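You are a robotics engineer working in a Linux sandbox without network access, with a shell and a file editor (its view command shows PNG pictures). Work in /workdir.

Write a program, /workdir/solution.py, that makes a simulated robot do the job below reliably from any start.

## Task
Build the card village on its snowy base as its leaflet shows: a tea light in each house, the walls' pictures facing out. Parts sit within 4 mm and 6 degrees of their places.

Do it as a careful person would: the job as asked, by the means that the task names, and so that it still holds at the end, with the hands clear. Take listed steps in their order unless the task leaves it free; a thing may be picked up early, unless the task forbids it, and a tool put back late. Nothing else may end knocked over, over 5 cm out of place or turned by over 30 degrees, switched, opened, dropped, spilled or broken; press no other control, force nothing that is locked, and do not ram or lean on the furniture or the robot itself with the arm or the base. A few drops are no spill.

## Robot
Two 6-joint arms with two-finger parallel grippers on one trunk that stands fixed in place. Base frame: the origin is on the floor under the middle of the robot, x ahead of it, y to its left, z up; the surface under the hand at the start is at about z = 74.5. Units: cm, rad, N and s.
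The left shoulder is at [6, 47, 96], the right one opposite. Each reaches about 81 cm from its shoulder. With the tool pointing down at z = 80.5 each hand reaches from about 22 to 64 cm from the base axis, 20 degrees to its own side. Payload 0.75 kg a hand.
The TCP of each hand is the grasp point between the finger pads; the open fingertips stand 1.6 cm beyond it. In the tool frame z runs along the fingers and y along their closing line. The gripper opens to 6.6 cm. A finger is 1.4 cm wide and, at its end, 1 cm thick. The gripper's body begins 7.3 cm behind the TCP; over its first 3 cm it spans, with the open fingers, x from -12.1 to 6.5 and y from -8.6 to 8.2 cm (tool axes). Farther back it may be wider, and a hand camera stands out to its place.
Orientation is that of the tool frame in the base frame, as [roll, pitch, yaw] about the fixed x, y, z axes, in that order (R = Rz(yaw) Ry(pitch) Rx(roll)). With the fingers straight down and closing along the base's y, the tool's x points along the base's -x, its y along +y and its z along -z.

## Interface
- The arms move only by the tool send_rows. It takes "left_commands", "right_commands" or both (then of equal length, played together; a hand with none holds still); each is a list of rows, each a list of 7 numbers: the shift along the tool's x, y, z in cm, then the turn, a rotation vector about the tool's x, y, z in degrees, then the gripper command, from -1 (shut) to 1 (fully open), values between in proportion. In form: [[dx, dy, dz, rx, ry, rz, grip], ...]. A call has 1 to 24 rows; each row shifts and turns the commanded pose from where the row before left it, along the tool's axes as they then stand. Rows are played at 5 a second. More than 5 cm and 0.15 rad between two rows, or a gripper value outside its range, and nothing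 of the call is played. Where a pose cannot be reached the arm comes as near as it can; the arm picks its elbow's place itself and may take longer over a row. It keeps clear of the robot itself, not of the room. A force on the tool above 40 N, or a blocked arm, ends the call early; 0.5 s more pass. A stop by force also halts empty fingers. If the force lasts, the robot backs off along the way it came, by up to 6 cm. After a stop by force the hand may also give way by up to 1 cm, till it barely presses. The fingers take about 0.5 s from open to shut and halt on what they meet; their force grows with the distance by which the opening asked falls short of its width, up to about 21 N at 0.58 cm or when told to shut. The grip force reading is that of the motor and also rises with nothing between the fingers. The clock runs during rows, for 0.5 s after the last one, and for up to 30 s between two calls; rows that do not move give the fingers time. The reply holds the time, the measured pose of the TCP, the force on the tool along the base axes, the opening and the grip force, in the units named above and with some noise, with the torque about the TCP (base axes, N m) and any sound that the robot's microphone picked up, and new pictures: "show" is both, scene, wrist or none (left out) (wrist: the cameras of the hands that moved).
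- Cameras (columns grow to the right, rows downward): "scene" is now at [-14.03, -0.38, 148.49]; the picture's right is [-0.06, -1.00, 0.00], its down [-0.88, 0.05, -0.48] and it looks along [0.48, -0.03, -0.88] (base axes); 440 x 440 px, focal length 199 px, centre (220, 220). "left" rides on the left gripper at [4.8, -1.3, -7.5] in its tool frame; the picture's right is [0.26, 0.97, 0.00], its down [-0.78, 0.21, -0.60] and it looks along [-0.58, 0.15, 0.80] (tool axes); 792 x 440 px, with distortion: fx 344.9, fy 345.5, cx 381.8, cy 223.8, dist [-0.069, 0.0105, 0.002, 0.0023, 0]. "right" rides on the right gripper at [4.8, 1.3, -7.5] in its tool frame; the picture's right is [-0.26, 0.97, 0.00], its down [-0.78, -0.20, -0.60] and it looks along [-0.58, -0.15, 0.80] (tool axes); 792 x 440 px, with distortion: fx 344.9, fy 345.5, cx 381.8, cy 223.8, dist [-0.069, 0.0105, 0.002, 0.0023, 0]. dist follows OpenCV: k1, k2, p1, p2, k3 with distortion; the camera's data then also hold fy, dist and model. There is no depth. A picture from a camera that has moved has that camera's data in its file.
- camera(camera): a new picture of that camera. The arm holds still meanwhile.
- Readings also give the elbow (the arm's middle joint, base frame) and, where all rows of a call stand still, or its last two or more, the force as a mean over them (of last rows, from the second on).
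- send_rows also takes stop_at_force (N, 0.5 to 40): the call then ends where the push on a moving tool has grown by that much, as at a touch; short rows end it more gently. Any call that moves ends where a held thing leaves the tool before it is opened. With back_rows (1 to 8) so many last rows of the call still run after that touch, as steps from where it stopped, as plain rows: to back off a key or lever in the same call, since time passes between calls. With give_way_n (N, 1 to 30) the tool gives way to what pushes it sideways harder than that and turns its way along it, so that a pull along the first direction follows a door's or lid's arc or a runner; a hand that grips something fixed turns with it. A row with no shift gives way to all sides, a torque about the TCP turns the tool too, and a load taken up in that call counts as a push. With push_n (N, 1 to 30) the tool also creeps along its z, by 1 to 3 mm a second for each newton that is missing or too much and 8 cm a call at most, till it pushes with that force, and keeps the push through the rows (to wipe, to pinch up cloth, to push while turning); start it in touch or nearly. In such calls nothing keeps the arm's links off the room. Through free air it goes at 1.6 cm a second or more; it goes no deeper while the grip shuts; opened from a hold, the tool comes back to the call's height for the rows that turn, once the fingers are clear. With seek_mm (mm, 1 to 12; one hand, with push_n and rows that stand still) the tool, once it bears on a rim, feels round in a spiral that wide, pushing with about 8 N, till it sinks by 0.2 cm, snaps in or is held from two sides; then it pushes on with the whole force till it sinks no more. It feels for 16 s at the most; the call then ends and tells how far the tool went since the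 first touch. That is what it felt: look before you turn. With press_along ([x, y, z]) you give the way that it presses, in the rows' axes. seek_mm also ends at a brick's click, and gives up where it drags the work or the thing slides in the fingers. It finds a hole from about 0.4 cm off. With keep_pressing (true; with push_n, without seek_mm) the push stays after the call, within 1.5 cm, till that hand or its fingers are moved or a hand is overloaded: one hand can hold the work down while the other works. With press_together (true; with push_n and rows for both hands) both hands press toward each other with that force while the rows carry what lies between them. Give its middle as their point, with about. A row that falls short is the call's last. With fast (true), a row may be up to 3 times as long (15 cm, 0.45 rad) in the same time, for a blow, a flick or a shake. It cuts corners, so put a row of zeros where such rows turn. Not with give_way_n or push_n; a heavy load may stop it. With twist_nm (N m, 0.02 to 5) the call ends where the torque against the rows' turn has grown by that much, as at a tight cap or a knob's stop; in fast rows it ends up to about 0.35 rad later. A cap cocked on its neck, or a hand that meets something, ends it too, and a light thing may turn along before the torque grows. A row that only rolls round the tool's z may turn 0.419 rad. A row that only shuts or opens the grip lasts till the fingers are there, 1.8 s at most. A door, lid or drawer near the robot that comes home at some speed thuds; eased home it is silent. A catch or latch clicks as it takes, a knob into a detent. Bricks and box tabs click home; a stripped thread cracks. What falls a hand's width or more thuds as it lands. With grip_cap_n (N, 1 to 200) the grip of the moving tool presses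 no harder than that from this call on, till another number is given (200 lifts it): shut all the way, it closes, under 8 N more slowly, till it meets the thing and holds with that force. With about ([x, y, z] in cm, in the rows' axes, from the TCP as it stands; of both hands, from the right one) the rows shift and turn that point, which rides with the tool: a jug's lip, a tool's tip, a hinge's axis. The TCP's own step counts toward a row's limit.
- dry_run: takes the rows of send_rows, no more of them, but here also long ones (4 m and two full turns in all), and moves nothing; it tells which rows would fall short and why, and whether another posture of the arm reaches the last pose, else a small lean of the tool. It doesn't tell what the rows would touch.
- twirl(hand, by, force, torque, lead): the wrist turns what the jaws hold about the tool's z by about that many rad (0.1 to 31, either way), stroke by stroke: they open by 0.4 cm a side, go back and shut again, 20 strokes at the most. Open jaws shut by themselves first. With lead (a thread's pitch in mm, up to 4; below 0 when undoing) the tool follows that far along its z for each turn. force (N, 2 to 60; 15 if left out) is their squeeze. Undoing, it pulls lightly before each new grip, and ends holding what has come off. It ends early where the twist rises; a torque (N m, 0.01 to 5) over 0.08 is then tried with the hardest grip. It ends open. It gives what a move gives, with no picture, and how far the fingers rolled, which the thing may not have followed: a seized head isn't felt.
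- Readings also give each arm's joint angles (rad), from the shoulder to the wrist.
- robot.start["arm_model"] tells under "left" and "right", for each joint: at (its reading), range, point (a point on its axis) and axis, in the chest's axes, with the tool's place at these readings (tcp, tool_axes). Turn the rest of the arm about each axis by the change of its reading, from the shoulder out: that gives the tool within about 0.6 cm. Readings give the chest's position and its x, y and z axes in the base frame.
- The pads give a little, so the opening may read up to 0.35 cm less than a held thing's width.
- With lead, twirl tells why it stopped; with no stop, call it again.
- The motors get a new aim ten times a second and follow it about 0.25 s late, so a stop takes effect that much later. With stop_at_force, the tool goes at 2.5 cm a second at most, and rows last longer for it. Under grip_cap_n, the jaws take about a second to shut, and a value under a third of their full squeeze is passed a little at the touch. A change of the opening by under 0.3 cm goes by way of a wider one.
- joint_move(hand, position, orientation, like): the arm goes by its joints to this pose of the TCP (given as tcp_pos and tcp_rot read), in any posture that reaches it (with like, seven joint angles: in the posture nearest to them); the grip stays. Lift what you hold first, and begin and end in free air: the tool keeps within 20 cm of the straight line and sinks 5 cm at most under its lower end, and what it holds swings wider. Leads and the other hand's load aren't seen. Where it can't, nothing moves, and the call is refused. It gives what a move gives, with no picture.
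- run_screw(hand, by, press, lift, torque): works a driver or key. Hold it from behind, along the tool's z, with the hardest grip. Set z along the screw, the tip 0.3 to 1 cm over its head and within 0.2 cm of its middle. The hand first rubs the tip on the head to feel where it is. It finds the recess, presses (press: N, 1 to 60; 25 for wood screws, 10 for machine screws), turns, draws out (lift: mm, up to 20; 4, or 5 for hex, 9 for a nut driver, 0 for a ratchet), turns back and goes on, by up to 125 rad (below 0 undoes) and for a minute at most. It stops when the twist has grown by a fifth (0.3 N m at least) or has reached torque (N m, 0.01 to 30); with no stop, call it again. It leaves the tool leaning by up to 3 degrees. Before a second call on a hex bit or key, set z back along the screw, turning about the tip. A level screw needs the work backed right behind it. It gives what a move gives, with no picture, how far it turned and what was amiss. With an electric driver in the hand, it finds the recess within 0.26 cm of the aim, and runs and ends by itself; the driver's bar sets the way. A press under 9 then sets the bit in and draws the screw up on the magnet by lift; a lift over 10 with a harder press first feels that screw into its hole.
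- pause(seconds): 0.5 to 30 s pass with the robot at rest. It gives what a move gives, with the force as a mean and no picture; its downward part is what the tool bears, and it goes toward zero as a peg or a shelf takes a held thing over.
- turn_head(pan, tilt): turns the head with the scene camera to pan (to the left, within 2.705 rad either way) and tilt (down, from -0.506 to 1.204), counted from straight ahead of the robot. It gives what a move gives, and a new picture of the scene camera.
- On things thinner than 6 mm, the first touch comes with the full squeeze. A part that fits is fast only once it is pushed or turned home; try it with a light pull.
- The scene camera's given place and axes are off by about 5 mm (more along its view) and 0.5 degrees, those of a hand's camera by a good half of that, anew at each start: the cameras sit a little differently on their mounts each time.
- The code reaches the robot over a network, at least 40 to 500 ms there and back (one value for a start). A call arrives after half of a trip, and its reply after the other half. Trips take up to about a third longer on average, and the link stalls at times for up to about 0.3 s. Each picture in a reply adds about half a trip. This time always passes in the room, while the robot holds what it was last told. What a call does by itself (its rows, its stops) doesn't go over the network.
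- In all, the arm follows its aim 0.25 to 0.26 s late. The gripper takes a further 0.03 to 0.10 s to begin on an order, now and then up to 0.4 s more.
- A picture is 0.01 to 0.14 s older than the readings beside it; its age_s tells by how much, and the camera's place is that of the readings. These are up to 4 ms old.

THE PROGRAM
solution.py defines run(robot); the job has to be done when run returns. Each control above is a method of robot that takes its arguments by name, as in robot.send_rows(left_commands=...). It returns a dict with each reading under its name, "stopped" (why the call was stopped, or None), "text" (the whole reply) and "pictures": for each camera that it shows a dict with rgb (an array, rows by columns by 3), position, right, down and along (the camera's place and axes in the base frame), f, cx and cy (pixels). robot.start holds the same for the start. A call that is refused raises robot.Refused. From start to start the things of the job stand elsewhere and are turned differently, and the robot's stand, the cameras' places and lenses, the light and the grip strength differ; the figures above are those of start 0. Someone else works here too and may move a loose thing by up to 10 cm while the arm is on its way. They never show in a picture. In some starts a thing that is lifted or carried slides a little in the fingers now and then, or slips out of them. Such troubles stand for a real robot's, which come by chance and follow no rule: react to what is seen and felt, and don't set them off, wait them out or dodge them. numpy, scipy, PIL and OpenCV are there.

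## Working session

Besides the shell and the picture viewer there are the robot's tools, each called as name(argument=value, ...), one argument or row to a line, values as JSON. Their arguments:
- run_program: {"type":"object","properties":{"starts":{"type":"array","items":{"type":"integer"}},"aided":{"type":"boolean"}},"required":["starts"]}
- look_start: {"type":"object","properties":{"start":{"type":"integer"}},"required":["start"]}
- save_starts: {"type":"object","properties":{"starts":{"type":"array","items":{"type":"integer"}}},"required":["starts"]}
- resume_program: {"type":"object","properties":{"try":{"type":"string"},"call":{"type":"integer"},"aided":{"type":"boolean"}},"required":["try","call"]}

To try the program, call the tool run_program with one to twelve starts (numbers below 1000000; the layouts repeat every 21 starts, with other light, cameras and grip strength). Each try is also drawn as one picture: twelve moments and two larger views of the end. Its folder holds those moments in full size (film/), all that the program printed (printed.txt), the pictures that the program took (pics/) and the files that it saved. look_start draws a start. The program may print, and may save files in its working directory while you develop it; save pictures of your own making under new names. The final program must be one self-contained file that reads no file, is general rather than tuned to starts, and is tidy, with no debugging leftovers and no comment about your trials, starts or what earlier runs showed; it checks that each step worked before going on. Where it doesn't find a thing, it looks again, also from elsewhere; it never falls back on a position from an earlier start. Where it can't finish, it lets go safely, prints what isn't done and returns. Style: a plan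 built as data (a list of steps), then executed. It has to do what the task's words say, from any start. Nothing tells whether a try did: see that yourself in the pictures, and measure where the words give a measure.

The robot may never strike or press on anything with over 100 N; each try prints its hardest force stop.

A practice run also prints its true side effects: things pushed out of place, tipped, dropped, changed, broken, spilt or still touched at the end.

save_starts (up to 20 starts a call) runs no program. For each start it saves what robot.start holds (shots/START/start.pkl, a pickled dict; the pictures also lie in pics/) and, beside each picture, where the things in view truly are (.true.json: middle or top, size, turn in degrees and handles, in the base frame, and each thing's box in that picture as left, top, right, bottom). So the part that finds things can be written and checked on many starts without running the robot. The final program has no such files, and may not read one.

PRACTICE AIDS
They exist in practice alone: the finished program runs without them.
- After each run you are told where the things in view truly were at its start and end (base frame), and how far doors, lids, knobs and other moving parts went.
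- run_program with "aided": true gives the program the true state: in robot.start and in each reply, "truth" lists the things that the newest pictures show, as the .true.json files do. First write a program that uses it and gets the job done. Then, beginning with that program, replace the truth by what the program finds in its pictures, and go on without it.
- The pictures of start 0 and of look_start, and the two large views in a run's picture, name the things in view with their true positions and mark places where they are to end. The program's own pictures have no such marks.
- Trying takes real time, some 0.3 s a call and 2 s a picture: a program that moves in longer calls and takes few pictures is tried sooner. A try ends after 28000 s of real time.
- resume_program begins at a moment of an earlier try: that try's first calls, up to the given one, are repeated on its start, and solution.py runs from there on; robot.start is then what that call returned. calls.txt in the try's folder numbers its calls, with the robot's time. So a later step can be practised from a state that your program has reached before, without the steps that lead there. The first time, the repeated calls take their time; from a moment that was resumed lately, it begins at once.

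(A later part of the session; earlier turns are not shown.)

```bash
cd /workdir; cat src/e_arm.py src/f_bench.py
```

```text
# ---------------------------------------------------------------- one arm

class Trouble(Exception):
    """A step did not go as it should."""


class NoWay(Trouble):
    """A hand cannot get somewhere."""


class Lost(Trouble):
    """A thing is nowhere to be found."""


def read_pose(reply, side):
    T = shift(*reply[side + "_tcp_pos"])
    T[:3, :3] = Rotation.from_euler("xyz", reply[side + "_tcp_rot"]).as_matrix()
    return T


class Arm:
    """An arm with soft joints, whose readings are corrected by what its camera sees."""

    # Likely sizes of the errors: joint zeros, the shoulder's place, the camera's seat.
    DOUBT = np.r_[np.array([1.2, 1, 1.5, 3, 3, 3]) * DEG, 1.2, 1.2, 0.4, spread(0.35, 0.35)]

    def __init__(self, robot, side):
        self.robot, self.side = robot, side
        self.errors, self.sightings, self.trim = np.zeros(15), [], np.eye(4)
        self.lead = np.array([[5, -4, -7, 3, 2, 4], [-6, -32, -20, -4, -8, -7]]) / 1000    # aim less reading, each way
        self.hand, self.forearm = Body(side + " hand", np.eye(4)), Body(side + " forearm", np.eye(4), forearm_shape())
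        self.grip, self.held, self.hold = OPEN, None, None
        self.read(robot.start)
        self.aim = self.q

    def read(self, reply):
        self.reply = reply
        self.q = joints_for(self.side, read_pose(reply, self.side))
        if np.isnan(self.q).any():
            self.q = np.delete(reply[self.side + "_joint angles"], 2)
        self.opening = reply[self.side + "_gripper_width"]
        self.refresh()

    def refresh(self):
        self.hand.pose, self.forearm.pose = self.tool(self.q), self.frames(self.q)[3]
        self.hand.shape = hand_shape(self.side, round(self.opening, 1))
        if self.held:
            self.held.pose = self.hand.pose @ self.hold

    def frames(self, q):
        return self.trim @ shift(*self.errors[6:9]) @ np.array(chain(self.side, q + self.errors[:6]))

    def tool(self, q):
        return self.frames(q)[-1]

    @property
    def mounting(self):
        return mount(self.side) @ step(self.errors[9:])

    def postures(self, poses):
        """The readings that put the tool at poses, and how far (rad) each stays from the end of the arm's range."""
        q = joints_for(self.side, inverse(self.trim @ shift(*self.errors[6:9])) @ poses) - self.errors[:6]
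        ends = 6 * (np.ptp(LIMITS, axis=1) / 2 - abs(q - LIMITS.mean(1))).min(-1)
        return q, np.nan_to_num(np.minimum.reduce([q[..., 2] - UPPER_BEND, q[..., 4], ends]))

    def posture(self, pose, spare=0.3):
        q, ease = self.postures(pose)
        return q if ease > spare else None

    def calibrate(self):
        """Finds the errors that best explain where the camera was seen to be at each reading; returns the worst misfit (cm)."""
        def misfit(e):
            rows = [between(shift(*e[6:9]) @ forward(self.side, q + e[:6]) @ mount(self.side) @ step(e[9:]), seen)
                    / spread(0.06, 0.12) for q, seen in self.sightings]
            return np.concatenate(rows + [e / self.DOUBT])
        self.errors = least_squares(misfit, self.errors, loss="soft_l1", f_scale=2, x_scale=self.DOUBT, ftol=1e-4).x
        self.refresh()
        return max(apart(self.tool(q) @ self.mounting, seen)[0] for q, seen in self.sightings)

    def anchor(self, aim):
        """Sets the commanded pose outright, since it drifts as rows add up."""
        self.aim, pose = aim, forward(self.side, aim)
        with contextlib.suppress(self.robot.Refused):
            self.read(self.robot.joint_move(hand=self.side, position=pose[:3, 3].tolist(),
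                                            orientation=Rotation.from_matrix(pose[:3, :3]).as_euler("xyz").tolist(),
                                            like=list(self.reply[self.side + "_joint angles"])))

    def row(self, twist):
        return [*map(float, twist / spread(1, 1)), float(np.clip(2 * self.grip / OPEN - 1, -1, 1))]

    def play(self, aims):
        """Sends the joints through these aims."""
        rows, last = [], self.aim
        for aim in np.clip(aims, *(LIMITS + (0.01, -0.01)).T):
            distance, angle = apart(forward(self.side, last), forward(self.side, aim))
            stops = [forward(self.side, q) for q in np.linspace(last, aim, 2 + int(max(distance / 4.5, angle / 7.5)))]
            rows += [self.row(twist) for twist in map(between, stops, stops[1:])]
            last = aim
        for first in range(0, len(rows), 24):
            try:
                self.read(self.robot.send_rows(**{self.side + "_commands": rows[first:first + 24]}))
                stopped = self.reply["stopped"] or "out of reach" in self.reply["text"] and "out of reach"
            except self.robot.Refused as refusal:
                stopped = refusal
            if stopped:
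                self.anchor(self.q)
                raise Trouble(f"the {self.side} arm was stopped: {stopped}")
        self.aim = last

    def jaws(self, opening):
        self.grip = opening
        self.play([self.aim] * 3)

    def relax(self):
        """Aims about where the joints are, so that the hand pushes on nothing."""
        behind = np.clip(self.aim - self.q, self.lead[1], self.lead[0])
        behind[1] = self.lead[:, 1].mean()
        self.play(np.linspace(self.aim, self.q + behind, 4)[1:])

    @property
    def strain(self):
        """How far (cm) the tool is held back from its aim by more than the joints' friction."""
        behind = self.aim - self.q
        return np.linalg.norm(jacobian(self.side, self.q)[:3] @ (behind - np.clip(behind, self.lead[1], self.lead[0])))

    def follow(self, path):
        """Goes through these readings, aiming past them by as much as the joints trail."""
        path = np.array(path)
        ways = np.tanh(np.diff(path, axis=0, prepend=[self.q]) / 0.001)
        lead, aims = np.clip(self.aim - self.q, self.lead[1], self.lead[0]), []
        for q, way in zip(path, ways):
            lead = lead + abs(way) * (np.where(way > 0, *self.lead) - lead)
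            aims.append(q + lead)
        self.play(aims)

    def line(self, pose, pace=0.5):
        """Moves the tool straight to a pose, by about pace cm a row."""
        distance, angle = apart(self.hand.pose, pose)
        count = int(max(distance, angle / 5) / pace) + 1
        path = [self.posture(blend(self.hand.pose, pose, (i + 1) / count), 0.1) for i in range(count)]
        if any(q is None for q in path) or abs(np.diff([self.q] + path, axis=0)).max() > 0.5:
            raise NoWay(f"the {self.side} arm cannot go straight there")
        self.follow(path)

    def levers(self, offset):
        """How a frame at an offset from the tool moves, in its own axes, for each joint's turn."""
        return adjoint(inverse(offset)) @ jacobian(self.side, self.q + self.errors[:6])

    def settle(self, goal, offset, tolerance, height=0.0, effort=1.2):
        """Nudges the joints till a frame at an offset from the tool is at its goal; returns the error left, in tolerances.

        With a height, the frame stays that far above the goal, on the arc along which the shoulder alone would lower it.
        The arm gives up where its strain exceeds the effort."""
        weigh, grain = np.diag(1 / spread(*tolerance)), np.array([1.5, 1, 1, 0.6, 0.6, 1.2]) * DEG
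        if height:
            arc = self.levers(offset)[:, 1] / self.levers(offset)[2, 1]
            goal = goal @ step(height * arc)
            weigh[:2, 2] = -weigh[:2, :2] @ arc[:2]
        for left in range(10, -1, -1):
            error = weigh @ between(self.hand.pose @ offset, goal)
            if abs(error).max() < 1 or self.strain > effort or not left:
                return abs(error).max()
            J = weigh @ self.levers(offset)
            change = 0.85 * np.linalg.solve(J.T @ J + np.diag(grain ** -2.0), J.T @ error)
            way = np.sign(change) * (abs(change) * np.linalg.norm(J, axis=0) > 0.35)
            slack = way * np.where(way > 0, *self.lead) - 0.1 * np.ptp(self.lead, axis=0)
            before, further = self.q, np.maximum(way * (self.aim - self.q), slack)
            self.play(np.linspace(self.aim, np.where(way, self.q + change + way * further, self.aim), 4)[1:])
            for row, sign in enumerate((1, -1)):
                moved = (way == sign) & (sign * (self.q - before) > 0.002) & (self.strain < 1.2)
                self.lead[row, moved] += 0.3 * np.clip(self.aim - self.q - self.lead[row], -0.01, 0.01)[moved]

    def sink(self, depth, upright=True):
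        """Lowers the load with the wrist left still: straight down, or by the shoulder alone."""
        levers, change = self.levers(self.hold)[:3, :3], np.zeros(6)
        change[:3] = np.linalg.solve(levers, -depth * Z) if upright else -depth * Y / levers[2, 1]
        start, moving = self.q + np.where(change > 0, *self.lead), abs(change) > 0.003
        self.play([np.where(moving, start + part * change, self.aim) for part in np.linspace(0, 1, 3 + int(depth / 0.25))])

    def wriggle(self):
        """Shakes the wrist and the heading loose while the shoulder keeps pressing."""
        middle = np.where(np.arange(6) == 1, self.aim, self.q + self.lead.mean(0) / 2 + (self.aim - self.q) / 2)
        swing = (np.ptp(self.lead, axis=0) / 2 + (0.001, 0, 0, 0.006, 0.006, 0.014)) * (1, 0, 1, 1, 1, 1)
        phases = np.outer(np.arange(12), (1, 0, 1, 1, 1, 1.5)) * np.pi / 3 + (0, 0, 0.5 * np.pi, 0, 0.5 * np.pi, 0)
        self.play([*(middle + swing * np.sin(phases)), middle])


# ---------------------------------------------------------------- the bench: seeing and moving among the things

LEDGE = 18.8, 84.0      # front edge and top of the robot's own platform
ROBOT = np.vstack([box(LEDGE[:1], range(-60, 61), LEDGE[1:])]
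                  + [shoulder(side) + box(range(-9, 10, 3), range(-9, 10, 3), range(-12, 7, 3)) for side in SIGN])
TABLETOP = box(range(27, 77, 3), range(-51, 52, 3), [TABLE + 1])
LOW, HIGH = TABLE + 5, TABLE + 13       # floors for travel: above the small things, wherever they are, and above all
Outlook = collections.namedtuple("Outlook", "worth arm q")


def headroom(points, floor):
    """How far points stay from a floor and from the robot's platform."""
    return min(points[:, 2].min() - floor, (points[:, ::2] - LEDGE).max(1).min())


def strides(a, b):
    """Postures on the straight way from one to another, so close that no part of the arm moves far between them."""
    return np.linspace(a, b, int(abs(b - a) @ (50, 50, 45, 15, 25, 10) / 2.5) + 2)[1:]


class Bench:
    """Keeps track of the things on the table and moves the hands among them."""

    def __init__(self, robot):
        self.robot = robot
        self.arms = [Arm(robot, side) for side in SIGN]
        self.lenses = dict(robot.start["pictures"])
        self.balance = dict.fromkeys(self.lenses, np.ones(3))
        self.dice = np.random.default_rng(0)
        self.base = self.rack = None
        self.parts, self.floor = [], HIGH
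        self.clutter = self.litter = np.zeros((0, 3))       # other things: points on their outside, and on their feet
        self.views, self.latest = [], []        # the pictures of the last search, and of the last look
        self.doubted, self.trusted = [], []     # things that may have moved, and things just found where they were

    def other(self, arm):
        return self.arms[1 - self.arms.index(arm)]

    def holder(self, part):
        return next((arm for arm in self.arms if arm.held is part), None)

    @property
    def things(self):
        return [thing for thing in (self.base, self.rack) if thing] + self.parts

    @property
    def grounded(self):
        """The things that stand on the table itself."""
        return [self.base, self.rack] + [part for part in self.parts if part.place and not part.place.board]

    def riders(self, thing):
        """A thing and all that stands on it."""
        return [thing] + [part for part in self.parts if part.place and part.place.board is thing]

    @property
    def slotted(self):
        """The cards that stand in the slots of the base."""
        return [part for part in self.parts if part.place and part.place.board is self.base and part.place.slot]

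    def roofs_over(self, card):
        return [part for part in self.riders(self.base)[1:] if part.kind == "roof" and part.covers(card.pose[:3, 3], 0)]

    # ---- room to move

    def obstacles(self, *ignored):
        ignored += tuple(arm.held for arm in self.arms)
        return np.vstack([ROBOT, self.clutter] + [apply(b.pose, b.shape.dots) for b in self.things if b not in ignored])

    def gauge(self, arm, ghosts=()):
        """A function that tells how much room an arm and its load have in a posture: all round, and above the floor."""
        other = self.other(arm)
        points = self.obstacles()
        neighbour = np.vstack([apply(b.pose, b.shape.dots) for b in (other.hand, other.forearm, other.held, *ghosts) if b])

        def room(q):
            frames = arm.frames(q)
            moving = [(arm.hand.shape, frames[-1]), (arm.forearm.shape, frames[3])]
            if arm.held:
                moving.append((arm.held.shape, frames[-1] @ arm.hold))
            corners = np.vstack([apply(pose, shape.corners) for shape, pose in moving])
            gaps = [min(shape.gap(pose, points), shape.gap(pose, neighbour) - 1.5) for shape, pose in moving]
            return np.array([min(*gaps, headroom(corners, TABLE)), corners[:, 2].min() - self.floor])
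        return room

    def roomy(self, arm, pose, least):
        """The opening, from the least one up, that keeps the fingers farthest from everything on their way to a pose."""
        clouds = [self.clutter, self.litter] + [apply(thing.pose, thing.shape.dots) for thing in self.things]

        def risk(opening):
            hand = hand_shape(arm.side, opening)
            return sum(np.exp(-3 * hand.gap(pose @ shift(z=-back), cloud)) for cloud in clouds for back in (0, 2.5))
        return min(np.minimum(least + 0.4 * np.arange(6), OPEN).round(1), key=risk)

    def detour(self, arm, q, size):
        """A posture near another, mostly above it and toward the shoulder; None if the one drawn is out of reach."""
        pose = arm.tool(q)
        home = unit((shoulder(arm.side) - pose[:3, 3]) * (1, 1, 0))
        move = size * (self.dice.uniform(0.2, 1) * Z + self.dice.uniform(-0.1, 0.7) * home + self.dice.normal(0, 0.15, 3))
        via = arm.posture(shift(*move) @ pose, 0.2)
        return via if via is not None and abs(via - q).max() < 2 else None

    def clear_way(self, arm, goal):
        """The postures between which an arm can go straight, to get to a goal. Ways are grown from both ends till they meet."""
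        room = self.gauge(arm)
        ends = [(arm.tool(q), room(q) - 0.3) for q in (arm.q, goal)]

        def clear(a, b, care):
            for q in np.roll(strides(a, b)[::-1], 3, axis=0):
                wanted = [np.minimum(gaps, care ** 3 * gaps) + np.dot(apart(arm.tool(q), end), (1, 0.1)) * care ** 3 * np.array([0.2, 0.5])
                          for end, gaps in ends]
                if (room(q) < np.min(wanted, axis=0, initial=2.2 * care)).any():
                    return False
            return True
        if clear(arm.q, goal, 1):
            return [arm.q, goal]
        trees = [[arm.q]], [[goal]]
        for attempt in range(300):
            own, others, care = trees[attempt % 2], trees[1 - attempt % 2], 1 - attempt / 600
            way = own[self.dice.integers(len(own)) * (attempt % 6 > 3)]
            via = self.detour(arm, way[-1], self.dice.uniform(5, min(8 + attempt / 3, 20)))
            if via is not None and clear(way[-1], via, care):
                own.append(way + [via])
                for other in others[:1] + others[1:][-3:]:
                    if clear(via, other[-1], care):
                        return (own[-1] + other[::-1])[::-1 if attempt % 2 else 1]
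        raise NoWay(f"no clear way for the {arm.side} hand")

    def travel(self, arm, goal):
        """Takes an arm to a posture, starting and stopping gently."""
        arm.trim = np.eye(4)
        arm.anchor(arm.aim)
        arm.refresh()
        way = self.clear_way(arm, goal)
        stops = np.vstack([arm.q] + list(map(strides, way, way[1:])))
        times = (1 - np.cos(np.linspace(0, np.pi, int(len(stops) * 0.7) + 4)[1:])) / 2 * (len(stops) - 1)
        arm.follow(np.transpose([np.interp(times, range(len(stops)), column) for column in stops.T]))

    def watch(self, outlooks):
        """Goes to the best outlook that there is a way to; returns the arm that went."""
        for _, arm, q in sorted(outlooks, key=lambda outlook: -outlook.worth)[:4]:
            with contextlib.suppress(NoWay):
                self.travel(arm, q)
                return arm
        raise NoWay("there is no place to look from")

    def park(self, arm):
        goal = arm.posture(shift(27, 33 * SIGN[arm.side], 104) @ turn(Z, -25 * SIGN[arm.side]) @ DOWN)
        if abs(goal - arm.q).max() > 0.15:
            self.travel(arm, goal)
        if not arm.held and arm.grip < OPEN:
            arm.jaws(OPEN)

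    # ---- seeing

    def imagine(self, arm, q):
        """The view that an arm's camera has in a posture."""
        hand = Body(arm.hand.name, arm.tool(q), arm.hand.shape)
        others = [Body(b.name, b.pose, b.shape) for b in (self.other(arm).hand, self.other(arm).forearm)]
        return View(self.lenses[arm.side], hand, arm.mounting, self.balance[arm.side], [hand] + others)

    def shoot(self, *arms):
        """New pictures from hands that stand still."""
        reply = self.robot.send_rows(show="wrist", **{arm.side + "_commands": [arm.row(np.zeros(6))] for arm in arms})
        self.lenses.update(reply["pictures"])
        for arm in self.arms:
            arm.read(reply)
        return [self.imagine(arm, arm.q) for arm in arms]

    def viewpoints(self, arm, target, distances, elevations, count, ghosts=()):
        """Postures, well clear of everything, from which an arm's camera looks at a point."""
        draws = self.dice.uniform(*np.transpose([(0, 360), elevations, (0, 360), distances]), (4000, 4))
        cameras = np.tile(shift(*target), (len(draws), 1, 1))
        cameras[:, :3, :3] = Rotation.from_euler("ZYZ", draws[:, :3] + (0, 90, 0), degrees=True).as_matrix()
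        cameras[:, :3, 3] -= cameras[:, :3, 2] * draws[:, 3:]
        q, ease = arm.postures(cameras @ turn(X, -16) @ inverse(arm.mounting))
        room = self.gauge(arm, ghosts)
        easy = q[(ease > 0.45) & (abs(q[:, 3]) < 1.7) & (abs(q[:, 5]) < 2.6)][:8 * count]
        return list(itertools.islice((posture for posture in easy if (room(posture) > (2.4, 0)).all()), count))

    def rebalance(self, view, name, points, colour):
        """Sets a camera's colour balance by points that mostly have a known colour."""
        points = points[view.sees(points, self.parts)]
        if len(points) >= 5:
            seen = np.percentile(view.colours(view.pixels(points)[None])[0], 60, axis=0)
            view.balance = self.balance[name] = view.balance * colour / seen
            del view.image

    def whiten(self, view, name):
        spots = self.base.shape.patches
        self.rebalance(view, name, apply(self.base.pose, spots[(spots[:, 6:9] == WHITE).all(1), :3]), WHITE)

    def calibrate(self, arm, wanted=6):
        """Looks at the base from several sides, to learn where the arm truly is at its readings."""
        known = np.diag(Arm.DOUBT ** -2.0)
        arm.errors, arm.sightings = np.zeros(15), []
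        for _ in range(2 * wanted):
            if len(arm.sightings) >= wanted:
                return
            first = not arm.sightings
            places = self.viewpoints(arm, self.base.pose[:3, 3] + (2, 3 * SIGN[arm.side], 0),
                                     (30, 36) if first else (22, 34), (55, 85) if first else (35, 85), 40)
            gains = []
            for q in places:
                J = np.c_[jacobian(arm.side, q), np.r_[arm.tool(q)[:3, :3].T, np.zeros((3, 3))], adjoint(arm.mounting)]
                gains.append(J.T @ (J / spread(0.06, 0.12)[:, None] ** 2))
            best = int(np.argmax([np.linalg.slogdet(known + gain)[1] for gain in gains]))
            self.travel(arm, places[best])
            view, = self.shoot(arm)
            guess = view.body.pose
            if first:
                self.rebalance(view, arm.side, TABLETOP, WOOD)
            across, down = slide(view, self.things, self.parts, 64 if len(arm.sightings) < 2 else 24) / view.focal
            view.body.pose = view.pose @ spin([down, -across, 0]) @ inverse(view.mounting)
            ties = [Tie(view.body, guess, (1.5, 6))] + [self.tie(thing, 0.5) for thing in self.things if thing is not self.base]
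            sets, _ = fit([view], self.things, self.things, ties, (16, 10, 6, 4, 2.5, 1.5))
            good, total = support(sets, self.base)
            self.note("calibrate", arm.side, good, total, apart(guess, view.body.pose), sets=sets)
            if good > max(150, 0.5 * total):
                self.whiten(view, arm.side)
                known = known + gains[best]
                self.views.append(view)
                arm.sightings.append((arm.q, view.pose))
                misfit = arm.calibrate()
                self.note("misfit", misfit)
                if misfit > 0.5:
                    break
        raise Trouble(f"the {arm.side} camera does not find the base where it was")

    def tie(self, thing, doubt):
        """What is known of where a thing stands before a picture is taken."""
        place = thing.place
        if place and place.board:
            return Tie(thing, place.offset @ turn(X, thing.lean), (0.08, 0.03, 0.05, 1.5, 0.3, 0.3), place.board)
        if thing.toppled:
            return Tie(thing, thing.pose, (doubt, 12 * doubt))
        return Tie(thing, shift(*thing.pose[:2, 3], TABLE + thing.foot) @ turn(Z, yaw(thing.pose)),
                   (doubt, doubt, 0.02, 0.05, 0.05, doubt * (12 if place else 3)))

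    def note(self, *words, sets=None):
        pass

    def doubt(self, sets):
        """Marks the things that the pictures should show, but don't."""
        for thing in self.grounded:
            good, total = support(sets, *self.riders(thing))
            if good < 0.2 * total - 6 and thing not in self.trusted and (thing is not self.rack or self.riders(thing)[1:]):
                self.note("doubted", thing.name, good, total)
                self.doubted.append(thing)

    def sight_lean(self, card):
        """A card rests in its slot upright or leaning either way; notes which, if the last pictures tell clearly."""
        trials, pose = [], card.pose
        top = EAVES[card.colour] - 0.5 if self.roofs_over(card) else np.inf      # a roof's edges pass for a gable's
        for lean in (-LEAN, 0, LEAN):
            card.pose = card.place.pose @ turn(X, lean)
            sets, _ = fit(self.latest, [card], self.things, [Tie(card, card.pose, (0.08, 0.04, 0.03, 0.6, 0.2, 0.3))], (3, 1.5))
            evidence = sum(edges.weight @ ((abs(edges.errors()[0]) < 1) & (edges.rows[:, 2] < top)) for edges in sets)
            trials.append((evidence, between(card.place.pose, card.pose)[3] / DEG, card.pose))
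        best, lean, seen = max(trials, key=lambda trial: trial[0])
        if best > 10 + 1.8 * max((evidence for evidence, other, _ in trials if abs(other - lean) > 2), default=0):
            card.lean, card.sure, pose = lean, True, seen
        card.pose = pose

    def adjust(self, arms, things):
        """Corrects some hands, their loads and some things by the last pictures."""
        hands = {arm: view.body for arm, view in zip(arms, self.latest)}
        ties = [Tie(hand, hand.pose, (0.12, 0.2)) for hand in hands.values()]
        for thing in things:
            arm = self.holder(thing)
            if arm:
                ties.append(Tie(thing, arm.hold if arm in hands else thing.pose, (0.3, 0.1, 0.3, 1.5, 3, 1.5), hands.get(arm)))
            else:
                ties.append(self.tie(thing, 0.15))
        sets, _ = fit(self.latest, things, things, ties, (8, 5, 3, 1.5))
        for arm, hand in hands.items():
            arm.trim = hand.pose @ inverse(arm.hand.pose) @ arm.trim
        for arm in self.arms:
            if arm.held:
                arm.hold = inverse(arm.tool(arm.q)) @ arm.held.pose
            arm.refresh()
        for part in self.grounded[2:]:
            part.place = on_table(part.pose)
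        return sets

    def look(self, *arms):
        """Takes pictures and learns from them; returns the edges that they show."""
        self.rack.shape = rack_shape(tuple((*place.offset[:2, 3], kind) for kind, _, place in rack_places(self.rack)
                                           if all(apart(place.pose, part.pose)[0] > 2 for part in self.parts)))
        self.latest = self.shoot(*arms)
        things = [thing for thing in self.things if not any(thing in self.riders(other) for other in self.doubted)]
        sets, leans = self.adjust(arms, things), {card: card.lean for card in self.slotted if card in things}
        for card in leans:
            self.sight_lean(card)
        if any(abs(card.lean - lean) > 2 for card, lean in leans.items()):
            sets = self.adjust(arms, things)
        self.doubt(sets)
        self.note("leans", *(f"{card.name.replace(' ', '-')}:{card.lean:.1f}{'' if card.sure else '?'}" for card in self.slotted))
        return sets

    def outlooks(self, arm, part, poses, ghosts=()):
        """Postures from which an arm's camera sees a part at some poses, past the ghosts of the other hand, each with its worth."""
        places, middle = [], apply(poses[-1], part.shape.corners.mean(0) * 0.6)
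        for distances in ((17, 26), (24, 34), (32, 44), (42, 60)):
            if len(places) < 25:
                places += self.viewpoints(arm, middle, distances, (15, 65), 35, ghosts)
        edges = part.shape.edges[::3]
        points, normals = np.vstack([apply(pose, edges[:, :3]) for pose in poses]), edges[:, 6:9] @ poses[-1][:3, :3].T
        contrast = np.where(likeness(edges[:, 9:12], np.array(KRAFT)) > 0.3, 0.35, 1)
        marks = np.vstack([apply(b.pose, b.shape.edges[::16, :3]) for b in self.things if b is not part])
        marks = marks[np.linalg.norm(marks - middle, axis=1) < 16]
        blockers = [b for b in self.parts + list(ghosts[:1]) if b is not part]

        def worth(q):
            view = self.imagine(arm, q)
            view.arms = view.arms[:1 if ghosts else 3]
            seen, known = (view.sees(p, blockers, 15) for p in (points, marks))
            rays = (view.pose[:3, 3] - points).reshape(len(poses), -1, 3)
            slant = np.sin(2 * np.arccos(np.clip((unit(rays) * normals).sum(-1), 0, 1)))
            shown = (seen.reshape(slant.shape) * slant * contrast / np.linalg.norm(rays, axis=-1)).sum(1)
            return np.sqrt(shown).sum() ** 2 * min(known.sum() + 5, 30) / (1 + 0.05 * abs(q - arm.q).sum())
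        return [Outlook(worth(q), arm, q) for q in places]
```

```bash
cd /workdir; cat src/g_route.py src/h_survey.py
```

```text
# ---------------------------------------------------------------- grips, places and routes

Grip = collections.namedtuple("Grip", "pose width price")       # the tool in a part's frame
Visit = collections.namedtuple("Visit", "price place")          # how a hand serves a place
Leg = collections.namedtuple("Leg", "arm grip pick put")
Move = collections.namedtuple("Move", "job part price")
SPARE = 1.3         # how much wider than a part the fingers open
HOVER = 0.45        # how far above the mouth of its place a part is lined up
BACK = 5.0          # how far a hand stands back before it takes a part


@functools.lru_cache(None)
def grips(kind, colour):
    """The ways to hold a part, with the tool tilted about the line that the fingers close along."""
    found, eaves = [], EAVES.get(colour, 0)
    for tilt in range(-70, 71, 5):
        sine, tool = np.sin(tilt * DEG), turn(Y, -tilt)
        if kind == "light":
            choices = [(shift(0.5 * sine, 0, 0.6 + 0.7 * abs(sine)) @ tool @ shift(z=1.6), 3.8, 0),
                       (shift(0.4 * sine, 0, 1.95 + 0.7 * abs(sine)) @ tool @ shift(z=1.6), 0.9, 1.2)]
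        elif kind == "roof":
            choices = [(turn(Z, side) @ shift(0.4 * sine, 0, tips + 0.3 * abs(sine)) @ tool @ shift(z=1.6), 1.7, 0)
                       for side, tips in ((0, 4.45), (90, 4.2))]
        else:
            spots = {"window": [(x, eaves - 0.4) for x in (-1.6, -0.8, 0, 1.5)], "short": [(0, 4.6)], "tall": [(0, 7.9)]}
            choices = [(shift(-np.sign(tilt) * x, 0, z) @ tool @ shift(z=back) @ turn(Z, flip), CARD, 0.1 * abs(x) + 0.5 * back)
                       for x, z in spots.get(kind, [(0, eaves + 1.5), (1.5, eaves + 0.6)])
                       for back in (0, 0.7) for flip in ((0, 180) if colour else (0,))]
        found += [Grip(pose @ DOWN, width, price + (tilt / 70) ** 2) for pose, width, price in choices]
    return found


@functools.lru_cache(None)
def edge_grips(kind, colour):
    """The ways to hold a lying card across its width, with a corner of each fingertip down on the table."""
    width, eaves = 5.5 if kind == "window" else 6.2, EAVES.get(colour, 0)
    rows = {"short": [(2.4, 4.3)], "tall": [(2.4, 4.4), (4.4, 3.4)]}.get(kind, [(eaves - 1, width), (eaves / 2, width)])
    found = []
    for (z, width), side, way, tilt in itertools.product(rows, (90, 270), (-1, 1), (35, 40, 45, 50, 55, 60, 70, 80, 90, 105, 120)):
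        cosine, sine = 0.68 * np.cos(tilt * DEG), 0.68 * np.sin(tilt * DEG)
        tip = turn(Z, side) @ shift(way * (0.35 - abs(cosine)), 0, z - sine * np.sign(90 - tilt))
        found.append(Grip(tip @ turn(Y, -way * tilt) @ shift(z=1.6) @ DOWN, width, 0.5))
    return found


class Part(Body):
    """A piece of the village. Unless a hand holds it, it stands at a place; once that is the right one, it has a job."""

    def __init__(self, kind, colour, place):
        super().__init__(f"{colour} {kind}" if colour else kind, place.pose, part_shape(kind, colour))
        self.kind, self.colour, self.place, self.job = kind, colour, place, None
        self.lean, self.sure = 0.0, False       # how it leans in a slot of the base, and whether that was seen since the last touch

    @property
    def grips(self):
        return grips(self.kind, self.colour) + (edge_grips(self.kind, self.colour) if self.toppled else [])

    @property
    def turns(self):
        """The turns about its upright that leave it looking the same."""
        return range(0, 360, 15 if self.kind == "light" else 360 if self.colour else 180)


class Place:
    """Where a part can stand, on a board or on the table; the height of its mouth, and of the stops on the way down to that."""

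    def __init__(self, board, offset, slot=None, mouth=TAB, stops=(2.6,)):
        self.board, self.offset, self.slot, self.mouth, self.stops = board, offset, slot, mouth, stops

    @property
    def pose(self):
        return self.board.pose @ self.offset if self.board else self.offset

    def above(self, height):
        return shift(z=height) @ self.pose

    def moved(self, change):
        return Place(self.board, self.offset @ change, self.slot, self.mouth, self.stops)


def on_table(pose):
    return Place(None, pose, mouth=0.3 if pose[2, 2] > 0.9 else 0)


def rack_places(rack):
    """What stands in the rack at first, and where."""
    for y, (first, names) in RACK_ROWS.items():
        for index, name in enumerate(names.split(", ")):
            colour, _, kind = name.rpartition(" ")
            yield kind, colour or None, Place(rack, shift(first + RACK_PITCH * index, y, -TAB * (kind == "tall")), kind)


class Job:
    """One place of the leaflet that is to be filled."""

    def __init__(self, base, task, lean, needs):
        self.task, (self.kind, self.house), self.place = task, task[:2], village_place(base, *task)
        self.lean, self.needs = lean, needs

    def takes(self, part):
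        return part.kind == self.kind and part.colour in (None, self.house) and not part.job


def village_place(base, kind, house, side=0):
    """Where the leaflet puts a part."""
    plot, lawn, eaves = shift(*PLOTS[house]), shift(*LAWNS[house]), EAVES[house]
    if kind == "light":
        return Place(base, plot, mouth=0.4)
    if kind == "roof":
        return Place(base, plot @ shift(z=eaves - 0.49), mouth=0, stops=(4.5, 1.5))
    if kind == "short":
        return Place(base, lawn, kind)
    if kind == "tall":
        return Place(base, lawn @ turn(Z, 90), mouth=3.0, stops=(7.6, 6.5, 5.0))
    stops = (eaves + 2.6, eaves + 1.2, 3.2) if kind == "window" else (2.6,)
    return Place(base, plot @ turn(Z, side) @ shift(y=-WALL_OFFSET), kind, TAB, stops)


class Router(Bench):
    """Works out with which hand and grip each part gets from where it is to where it belongs."""

    def __init__(self, robot):
        super().__init__(robot)
        self.mishaps = []       # hand poses at which something has gone wrong
        self.rack_home, self.first_places = None, []        # where the rack and the loose parts stood at first

    def wariness(self, arm, pose):
        return sum(np.exp(-np.dot(apart(pose, bad), (0.3, 0.04)) ** 2) for culprit, bad in self.mishaps if culprit is arm)

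    def visits(self, part, place, choices, points, only=None, onward=np.eye(4)):
        """The best visit to a place for each arm and grip that can make one, and can also follow a move onward from there."""
        poses, best = np.array([grip.pose for grip in choices]), {}
        points = points[np.linalg.norm(points - place.pose[:3, 3] - 12 * Z, axis=1) < 30]
        for arm, spot in itertools.product(self.arms, [place.moved(turn(Z, angle)) for angle in part.turns]):
            tools = np.array([spot.pose @ poses, spot.pose @ poses @ shift(z=-BACK)]
                             + [spot.above(stop) @ poses for stop in spot.stops] + [onward @ spot.pose @ poses])
            q, ease = arm.postures(tools)
            ease, jump = ease.min(0), np.ptp(np.nan_to_num(q), axis=0).max(-1)
            for index in np.flatnonzero((ease > 0.26) & (jump < 1.6)):
                key, grip = (arm, index), choices[index]
                price = 4 * max(0.6 - ease[index], 0) ** 2 + self.wariness(arm, tools[0, index])
                if (only is not None and key not in only) or (key in best and best[key].price <= price):
                    continue
                gap = 9
                for stop, tool in enumerate(tools[:-1, index]):
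                    hand = hand_shape(arm.side, min(grip.width + SPARE * (stop < 2), OPEN))
                    gap = min(gap, hand.gap(tool, points), headroom(apply(tool, hand.corners), TABLE - 0.6))
                    if gap < 0.3:
                        break
                else:
                    price += 1.5 * max(1.3 - gap, 0) ** 2
                    if key not in best or price < best[key].price:
                        best[key] = Visit(price, spot)
        return best

    def vacant(self, place, part):
        """Whether no other part stands at a place, except for the half that a fir is to cross."""
        return all(other is part or apart(place.pose, other.pose)[0] > 1 or (other.job and not place.slot) for other in self.parts)

    def clearings(self, part, points):
        """Places where the table is bare enough for a part."""
        spots = self.first_places + [on_table(self.base.pose @ shift(x, y, -BOARD) @ turn(Z, slant))
                                     for x in (-30, -22, -10, 0, 10, 22, 30) for y in (-12, -5, 2, 12)
                                     for slant in ((0, 45) if part.kind == "roof" else (0,))]
        if part.toppled:
            spots = [on_table(spot.above(CARD / 2) @ turn(Z, heading) @ turn(X, 90) @ shift(z=-3.5) @ turn(Z, face))
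                     for spot in spots for heading in range(0, 360, 45) for face in (0, 180)]
        return [spot for spot in spots if apply(spot.pose, part.shape.corners)[:, 0].min() > LEDGE[0] + 6.5
                and part.shape.gap(spot.pose, points) > 0.9 and part.shape.gap(spot.pose, self.litter) > 0.6]

    def stations(self, part, points):
        """Free places where a part can be set down, to be taken up anew."""
        if part.kind in ("light", "roof"):
            return self.clearings(part, points)
        slots = [place for _, _, place in rack_places(self.rack)]
        slots += [village_place(self.base, kind, house, side) for house in PLOTS for kind, side in WALL_SIDES + (("short", 0),)]
        others = self.obstacles(part, self.base, self.rack)
        return [slot.moved(turn(Z, flip)) for slot in slots for flip in ((0, 180) if part.colour else (0,))
                if 0 <= TAB_WIDTH[slot.slot] - TAB_WIDTH[part.kind] < 1.3
                and part.shape.gap(slot.pose, others) > (-0.02 if slot.slot == part.kind else 0.35)
                and self.vacant(slot, part)]

    def routes(self, part, goals):
        """The price and the legs of the cheapest route to one of some goals with one leg, then with up to two, then three."""
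        points, choices = self.obstacles(part), part.grips

        def leg(picks, puts):
            prices = {key: 1 + choices[key[1]].price + picks[key].price + puts[key].price for key in picks if key in puts}
            if not prices:
                return np.inf, []
            key = min(prices, key=prices.get)
            return prices[key], [Leg(key[0], choices[key[1]], picks[key], puts[key])]

        def cheapest(*routes):
            return min(((sum(price for price, _ in legs), [leg for _, one in legs for leg in one]) for legs in routes),
                       key=lambda route: route[0])

        if part.place:
            first = self.visits(part, part.place, choices, np.vstack([points, self.litter]) if part.kind == "light" else points)
        else:
            arm = self.holder(part)
            first = {(arm, len(choices)): Visit(0, None)}
            choices = choices + [Grip(inverse(arm.hold), round(arm.opening, 1), 0)]
        last = dict(sorted((visit for goal in goals for visit in self.visits(part, goal, choices, points).items()),
                           key=lambda visit: -visit[1].price))
        best = leg(first, last)
        yield best
        stations = (self.clearings if part.toppled else self.stations)(part, points) if first and last else []
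        stops = [self.visits(part, station, choices, points, {*first, *last}) for station in stations]
        starts, ends = [leg(first, stop) for stop in stops], [leg(stop, last) for stop in stops]
        best = cheapest([best], *zip(starts, ends))
        yield best
        stops = [self.visits(part, station, choices, points) for station in stations]
        yield cheapest([best], *((starts[i], leg(stops[i], stops[j]), ends[j])
                                 for i, j in itertools.permutations(range(len(stops)), 2) if starts[i][1] and ends[j][1]))

    def route(self, part, *goals):
        """The price and the legs of a good route; the price is infinite if there is none."""
        for count, (price, legs) in enumerate(self.routes(part, goals)):
            if price < count + 2.3:
                break
        return price, legs

    @contextlib.contextmanager
    def supposing(self):
        """Lets things be moved in thought, and puts them back."""
        before = [(thing, vars(thing).copy()) for thing in self.things + self.arms]
        try:
            yield
        finally:
            for thing, state in before:
                vars(thing).update(state)

    def stand(self, thing, pose):
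        """Takes a thing, with all that is on it, to stand on the table at a pose."""
        for part in self.riders(thing)[1:]:
            part.pose = pose @ inverse(thing.pose) @ part.pose
        thing.pose = pose
        if isinstance(thing, Part):
            thing.place = on_table(pose)

    def schedule(self, jobs, patience):
        """An order for the jobs of one step in which each part has a route: a list of moves, or None."""
        if not jobs:
            return []
        parts = [arm.held for arm in self.arms if arm.held] or self.parts
        prices = {(job, part): self.route(part, job.place)[0] for job in jobs for part in parts
                  if job.takes(part) and self.vacant(job.place, part)}

        def with_twin(choice):
            rest = [min(price, 12) for (job, part), price in prices.items()
                    if job.takes(choice[1]) and job is not choice[0] and part is not choice[1]]
            return prices[choice] + 0.9 * sum(rest)
        for job, part in sorted((choice for choice in prices if prices[choice] < np.inf), key=with_twin):
            with self.supposing():
                part.place, part.pose, part.job = job.place, job.place.pose, job
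                for arm in self.arms:
                    arm.held = None
                moves = self.schedule([other for other in jobs if other is not job], patience)
            if moves is not None:
                return [Move(job, part, prices[job, part])] + moves
            if next(patience, None) is None:
                break
        return None

    def hardship(self, steps):
        """How hard the parts of these steps are to take up, with most weight on the first step."""
        total, gone = 0, []
        for jobs in steps:
            parts = [part for part in self.parts if any(job.takes(part) for job in jobs)]
            for part in parts:
                choices = part.grips
                visits = self.visits(part, part.place, choices, self.obstacles(part, *gone))
                total += (1 if gone else 3) * min([3] + [visit.price + 0.2 * choices[index].price for (_, index), visit in visits.items()])
            gone += parts
        return total

    def in_the_way(self, pose):
        """The loose parts that the rack would meet at a pose."""
        return [part for part in self.grounded[2:] if self.rack.shape.gap(pose, apply(part.pose, part.shape.dots)) < 0.7]

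    def handier_rack(self, steps):
        """Where the rack, hardly moved from its first place, makes the parts easier to take up; None if nowhere."""
        points = self.obstacles(*self.riders(self.rack), *self.grounded[2:])
        least = min(0.7, self.rack.shape.gap(self.rack.pose, points))
        best, goal = self.hardship(steps) - 0.7, None
        for x, y, angle in itertools.product((0, -1.2, -2.4, -3.6), (-3, -1.5, 0, 1.5, 3), (-10, -5, -2.5, 0, 2.5, 5, 10)):
            pose = shift(x, y) @ self.rack_home @ turn(Z, angle)
            if np.hypot(x, y) < 3.95 and self.rack.shape.gap(pose, points) >= least:
                effort = np.dot(apart(self.rack.pose, pose), (0.08, 0.03)) + 2 * len(self.in_the_way(pose))
                with self.supposing():
                    self.stand(self.rack, pose)
                    best, goal = min((best, goal), (self.hardship(steps) + effort, pose), key=lambda choice: choice[0])
        return goal


# ---------------------------------------------------------------- finding the things

LOOSE = ("light", "light", "roof", "roof")
SEARCH = {"base": (1.5, range(0, 360, 8), 0.2), "rack": (1.5, range(0, 360, 5), 0.09),      # pitch, turns, least merit
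          "roof": (1.5, range(0, 180, 15), 0.3), "light": (1.0, [0], 0.3)}


class Surveyor(Router):
    """Finds the things on the table, and finds them again when they have moved."""

    def __init__(self, robot):
        super().__init__(robot)
        self.suspects = {}      # parts that may have fallen: the places where they may be, and where to search otherwise

    def overlook(self, pan):
        """A new view from the head."""
        picture = self.robot.turn_head(pan=pan, tilt=1.0)["pictures"]["scene"]
        pose = shift(*picture["position"])
        pose[:3, :3] = Rotation.from_matrix(np.transpose([picture[axis] for axis in ("right", "down", "along")])).as_matrix()
        arms = [Body(b.name, b.pose, b.shape) for arm in self.arms for b in (arm.hand, arm.forearm)]
        return View(picture, Body("head", pose), np.eye(4), self.balance["scene"], arms)

    def guesses(self, thing, views, spots, others, unturned):
        """Likely poses among some spots for a thing on the table, each rated against the least that will do."""
        pitch, yaws, least = SEARCH.get(thing.name, (1.2, range(0, 360, 20), 0.4))
        if unturned:
            pitch, yaws = 0.7, yaw(thing.pose) + np.arange(-6, 7, 2)
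        grid = box(*(np.arange(low - 2, high + 2, pitch) for low, high in zip(spots.min(0)[:2], spots.max(0)[:2])), [TABLE])
        for other in others:
            grid = grid[~other.covers(grid, 0.5)]
        poses = steps(np.array([[*spot, 0, 0, angle * DEG] for spot in grid for angle in yaws]))
        tilts = (-88, -55, -25, 0, 25, 55) if thing.toppled else (0,)
        poses = np.vstack([poses @ turn(X, tilt) @ shift(z=thing.foot) for tilt in tilts])
        pitches = spread(pitch, 15) if thing.toppled else spread(pitch, pitch, 0, 0, 0, np.ptp(yaws[:2]))
        found = [(rating / least, pose) for rating, pose in hunt(views, self.riders(thing), poses, pitches, others)]
        return found + [(rating / 0.45, pose) for rating, pose in (trace(views[-1], thing, spots) if thing.toppled else ())]

    def find(self, thing, views, spots, unturned=False):
        """Searches pictures for a thing that is on the table among some spots; tells whether it was found."""
        riders, finds = self.riders(thing), [(0, thing.pose)]
        others = [other for other in self.things if other not in riders]
        reaches = (12, 8, 6, 4, 2.5, 1.5) if thing.toppled else (6, 4, 2.5, 1.5)
        for rating, pose in self.guesses(thing, views, spots, others, unturned):
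            self.stand(thing, pose)
            sets, _ = fit(views, riders, riders + others, [self.tie(body, 1) for body in riders], reaches)
            good, total = support(sets, *riders)
            self.note("candidate", thing.name, rating, good, total, thing.pose[:3, 3], thing.pose[2, :3])
            if good > 30 and rating * good / total > 1:
                finds.append((rating * good * good / total, thing.pose))
        self.stand(thing, max(finds, key=lambda find: find[0])[1])
        return len(finds) > 1

    def scan(self, arm, spots):
        """Adds a view from where an arm's camera sees most of those spots that have been seen least."""
        def seen(view):
            return view.sees(spots, self.parts, 10) * np.minimum(35 / np.linalg.norm(spots - view.pose[:3, 3], axis=1), 1) ** 2
        need = 0.25 ** sum(map(seen, self.views), np.zeros(len(spots)))
        odds = need * np.exp(-np.linalg.norm(spots - shoulder(arm.side), axis=1) / 20)
        places = [q for target in self.dice.choice(spots, 5, p=odds / odds.sum())
                  for q in self.viewpoints(arm, target, (24, 44), (45, 90), 10)]
        self.watch([Outlook(need @ seen(self.imagine(arm, q)), arm, q) for q in places])
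        self.look(arm)
        self.views += self.latest

    def find_boards(self):
        """Finds the base and the rack from the head; returns the view that shows them."""
        for pan in (0.0, 0.4, -0.4):
            self.base, self.rack, self.parts = Body("base", np.eye(4), base_shape()), None, []
            view = self.overlook(pan)
            self.rebalance(view, "scene", TABLETOP, WOOD)
            if self.find(self.base, [view], TABLETOP):
                self.whiten(view, "scene")
                self.rack = Body("rack", np.eye(4), rack_shape())
                self.parts = [Part(*card) for card in rack_places(self.rack)]
                if self.find(self.rack, [view], TABLETOP):
                    return view
        raise Trouble("the base and the rack are not in sight")

    def survey(self):
        """Finds everything, calibrates both arms and maps what else stands about."""
        for arm in self.arms:
            self.park(arm)
        relief, missing = Relief(), list(LOOSE)
        self.views, self.doubted = [self.find_boards()], []
        spots = TABLETOP[self.rack.covers(TABLETOP, 28) & (abs(TABLETOP[:, 1] - self.rack.pose[1, 3]) < 42)]

        def chart(views):
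            for view in views:
                relief.carve(view, self.parts)
            self.clutter, self.litter = relief.surface(self.things), relief.points[~relief.bare(self.things), 0] + 0.8 * Z
        chart(self.views)
        for arm in self.arms:
            self.calibrate(arm)
            chart(self.views)
            for _ in range(3):
                self.scan(arm, spots)
                chart(self.latest)
            self.park(arm)
        for arm in self.arms * 3:
            for kind in missing[:]:
                part = Part(kind, None, on_table(np.eye(4)))
                if self.find(part, self.views, spots):
                    self.parts.append(part)
                    missing.remove(kind)
            if not missing:
                self.rack_home, self.first_places = self.rack.pose, [part.place for part in self.grounded[2:]]
                self.floor = LOW
                return chart([])
            self.scan(arm, spots)
            chart(self.latest)
            self.park(arm)
        raise Trouble(f"a {missing[0]} is not to be found")

    def search(self, thing):
        """Looks for a thing on the table, ever farther from where it was."""
        before, self.views = thing.pose, []
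        marks = np.array([body.pose[:3, 3] for body in self.riders(thing) if len(body.shape.patches)])
        near, far = sorted(self.arms, key=lambda arm: np.linalg.norm(shoulder(arm.side) - marks.mean(0)))
        for count, arm in enumerate((near, near, far) * 5):
            radius = max(14, 3.5 * count)
            spots = TABLETOP[np.linalg.norm(TABLETOP - before[:3, 3], axis=1) < radius]
            sights = TABLETOP[(np.linalg.norm(TABLETOP[:, None] - marks, axis=-1) < radius - 2).any(1)]
            with contextlib.suppress(NoWay):
                if len(spots) and len(sights):
                    self.park(self.other(arm))
                    self.scan(arm, sights)
                    if any(self.find(thing, self.views, spots, unturned) for unturned in (True, False)[count > 3 or thing.toppled:]):
                        break
        else:
            raise Lost(f"the {thing.name} is not to be found")
        self.note("found", thing.name, between(before, thing.pose) / spread(1, 1), thing.pose[:3, 3], thing.pose[2, :3])
        self.doubted.remove(thing)
        self.trusted.append(thing)
        for part in self.riders(thing)[1:]:
            if apart(before, thing.pose)[0] > 1 and set(self.roofs_over(part)) <= {part}:
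                self.suspect(part, part.place)

    def suspect(self, part, *places):
        """Notes that a part is at one of some places, or else has fallen; returns the pose to search from then."""
        fall = shift(*part.pose[:2, 3], TABLE + part.foot)
        self.suspects[part] = places, fall
        return fall

    def track(self):
        """Finds again whatever may have been moved or may have fallen."""
        while self.doubted or self.suspects:
            self.floor = HIGH if self.doubted else LOW
            if self.doubted:
                self.search(self.doubted[0])
                continue
            part, (places, fall) = self.suspects.popitem()
            if not any(self.rests_at(part, place) for place in places):
                part.job, part.lean, part.toppled = None, 0.0, part.kind not in LOOSE
                self.stand(part, fall)
                self.doubted.append(part)
                raise Trouble(f"the {part.name} has fallen")
        self.floor = LOW

    def rests_at(self, part, place):
        """Tells whether a part is at or near a place on a board, for all that two looks show."""
        for again in (False, True):
            part.place, part.pose = place, place.pose @ turn(X, part.lean)
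            sets = self.examine(part, again)
            if self.check_placed(part, sets) or not belied(sets, part) or place.board in self.doubted:
                return True
        return False

    def check_placed(self, part, sets):
        """Tells whether pictures show a part at its place. If it sits askew there, that is noted as a trouble."""
        place, middle = part.place, shift(*part.shape.corners.mean(0))
        self.note("placed", support(sets, part), between(place.pose, part.pose) / spread(1, 1), sets=sets)
        seen = self.resight(part, sets, place.pose, (0.5, 0.4, 0.4, 6, 5, 5)) or sighted(sets, part)
        lean = np.clip(between(place.pose, part.pose)[3] / DEG, -LEAN, LEAN) if place.slot else 0
        if seen and place.board and np.greater(apart(place.pose @ turn(X, lean) @ middle, part.pose @ middle), (0.33, 4.5)).any():
            part.place, part.job, part.lean = place.moved(inverse(place.pose) @ part.pose), None, 0.0
            raise Trouble(f"the {part.name} sits askew")
        return seen

    def examine(self, part, again=False):
        """Looks at a part with the free hand that can see it best; if again, then from somewhere else."""
        for arm in self.arms:
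            if arm.held or again:
                self.park(arm)
        eyes = [view.pose[:3, 3] for view in self.latest if again]
        outlooks = [outlook for arm in self.arms if not arm.held for outlook in self.outlooks(arm, part, [part.pose])]
        sets = self.look(self.watch([outlook for outlook in outlooks if all(
            np.linalg.norm((outlook.arm.tool(outlook.q) @ outlook.arm.mounting)[:3, 3] - eye) > 8 for eye in eyes)]))
        self.note("examined", part.name, support(sets, part), sets=sets)
        return sets

    def resight(self, part, sets, pivot, sizes):
        """If pictures confirm little of a part, tries other poses about a pivot; tells whether one fits clearly better."""
        good, total = support(sets, part)
        before = best = part.pose
        if good < 0.5 * total:
            bar = 1.3 * good + 30
            for move in steps(self.dice.normal(0, 1, (30, 6)) * spread(*sizes) * np.linspace(0, 1.3, 30)[:, None]):
                part.pose = pivot @ move @ inverse(pivot) @ before
                trial, _ = fit(self.latest, [part], self.things, [Tie(part, part.pose, (0.2, 2))], (12, 6, 3, 1.5))
                found, shown = support(trial, part)
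                if found > max(bar, 0.5 * shown):
                    bar, best = found, part.pose
            self.note("resight", part.name, good, total, bar, between(before, best) / spread(1, 1))
        part.pose = best
        return best is not before
```

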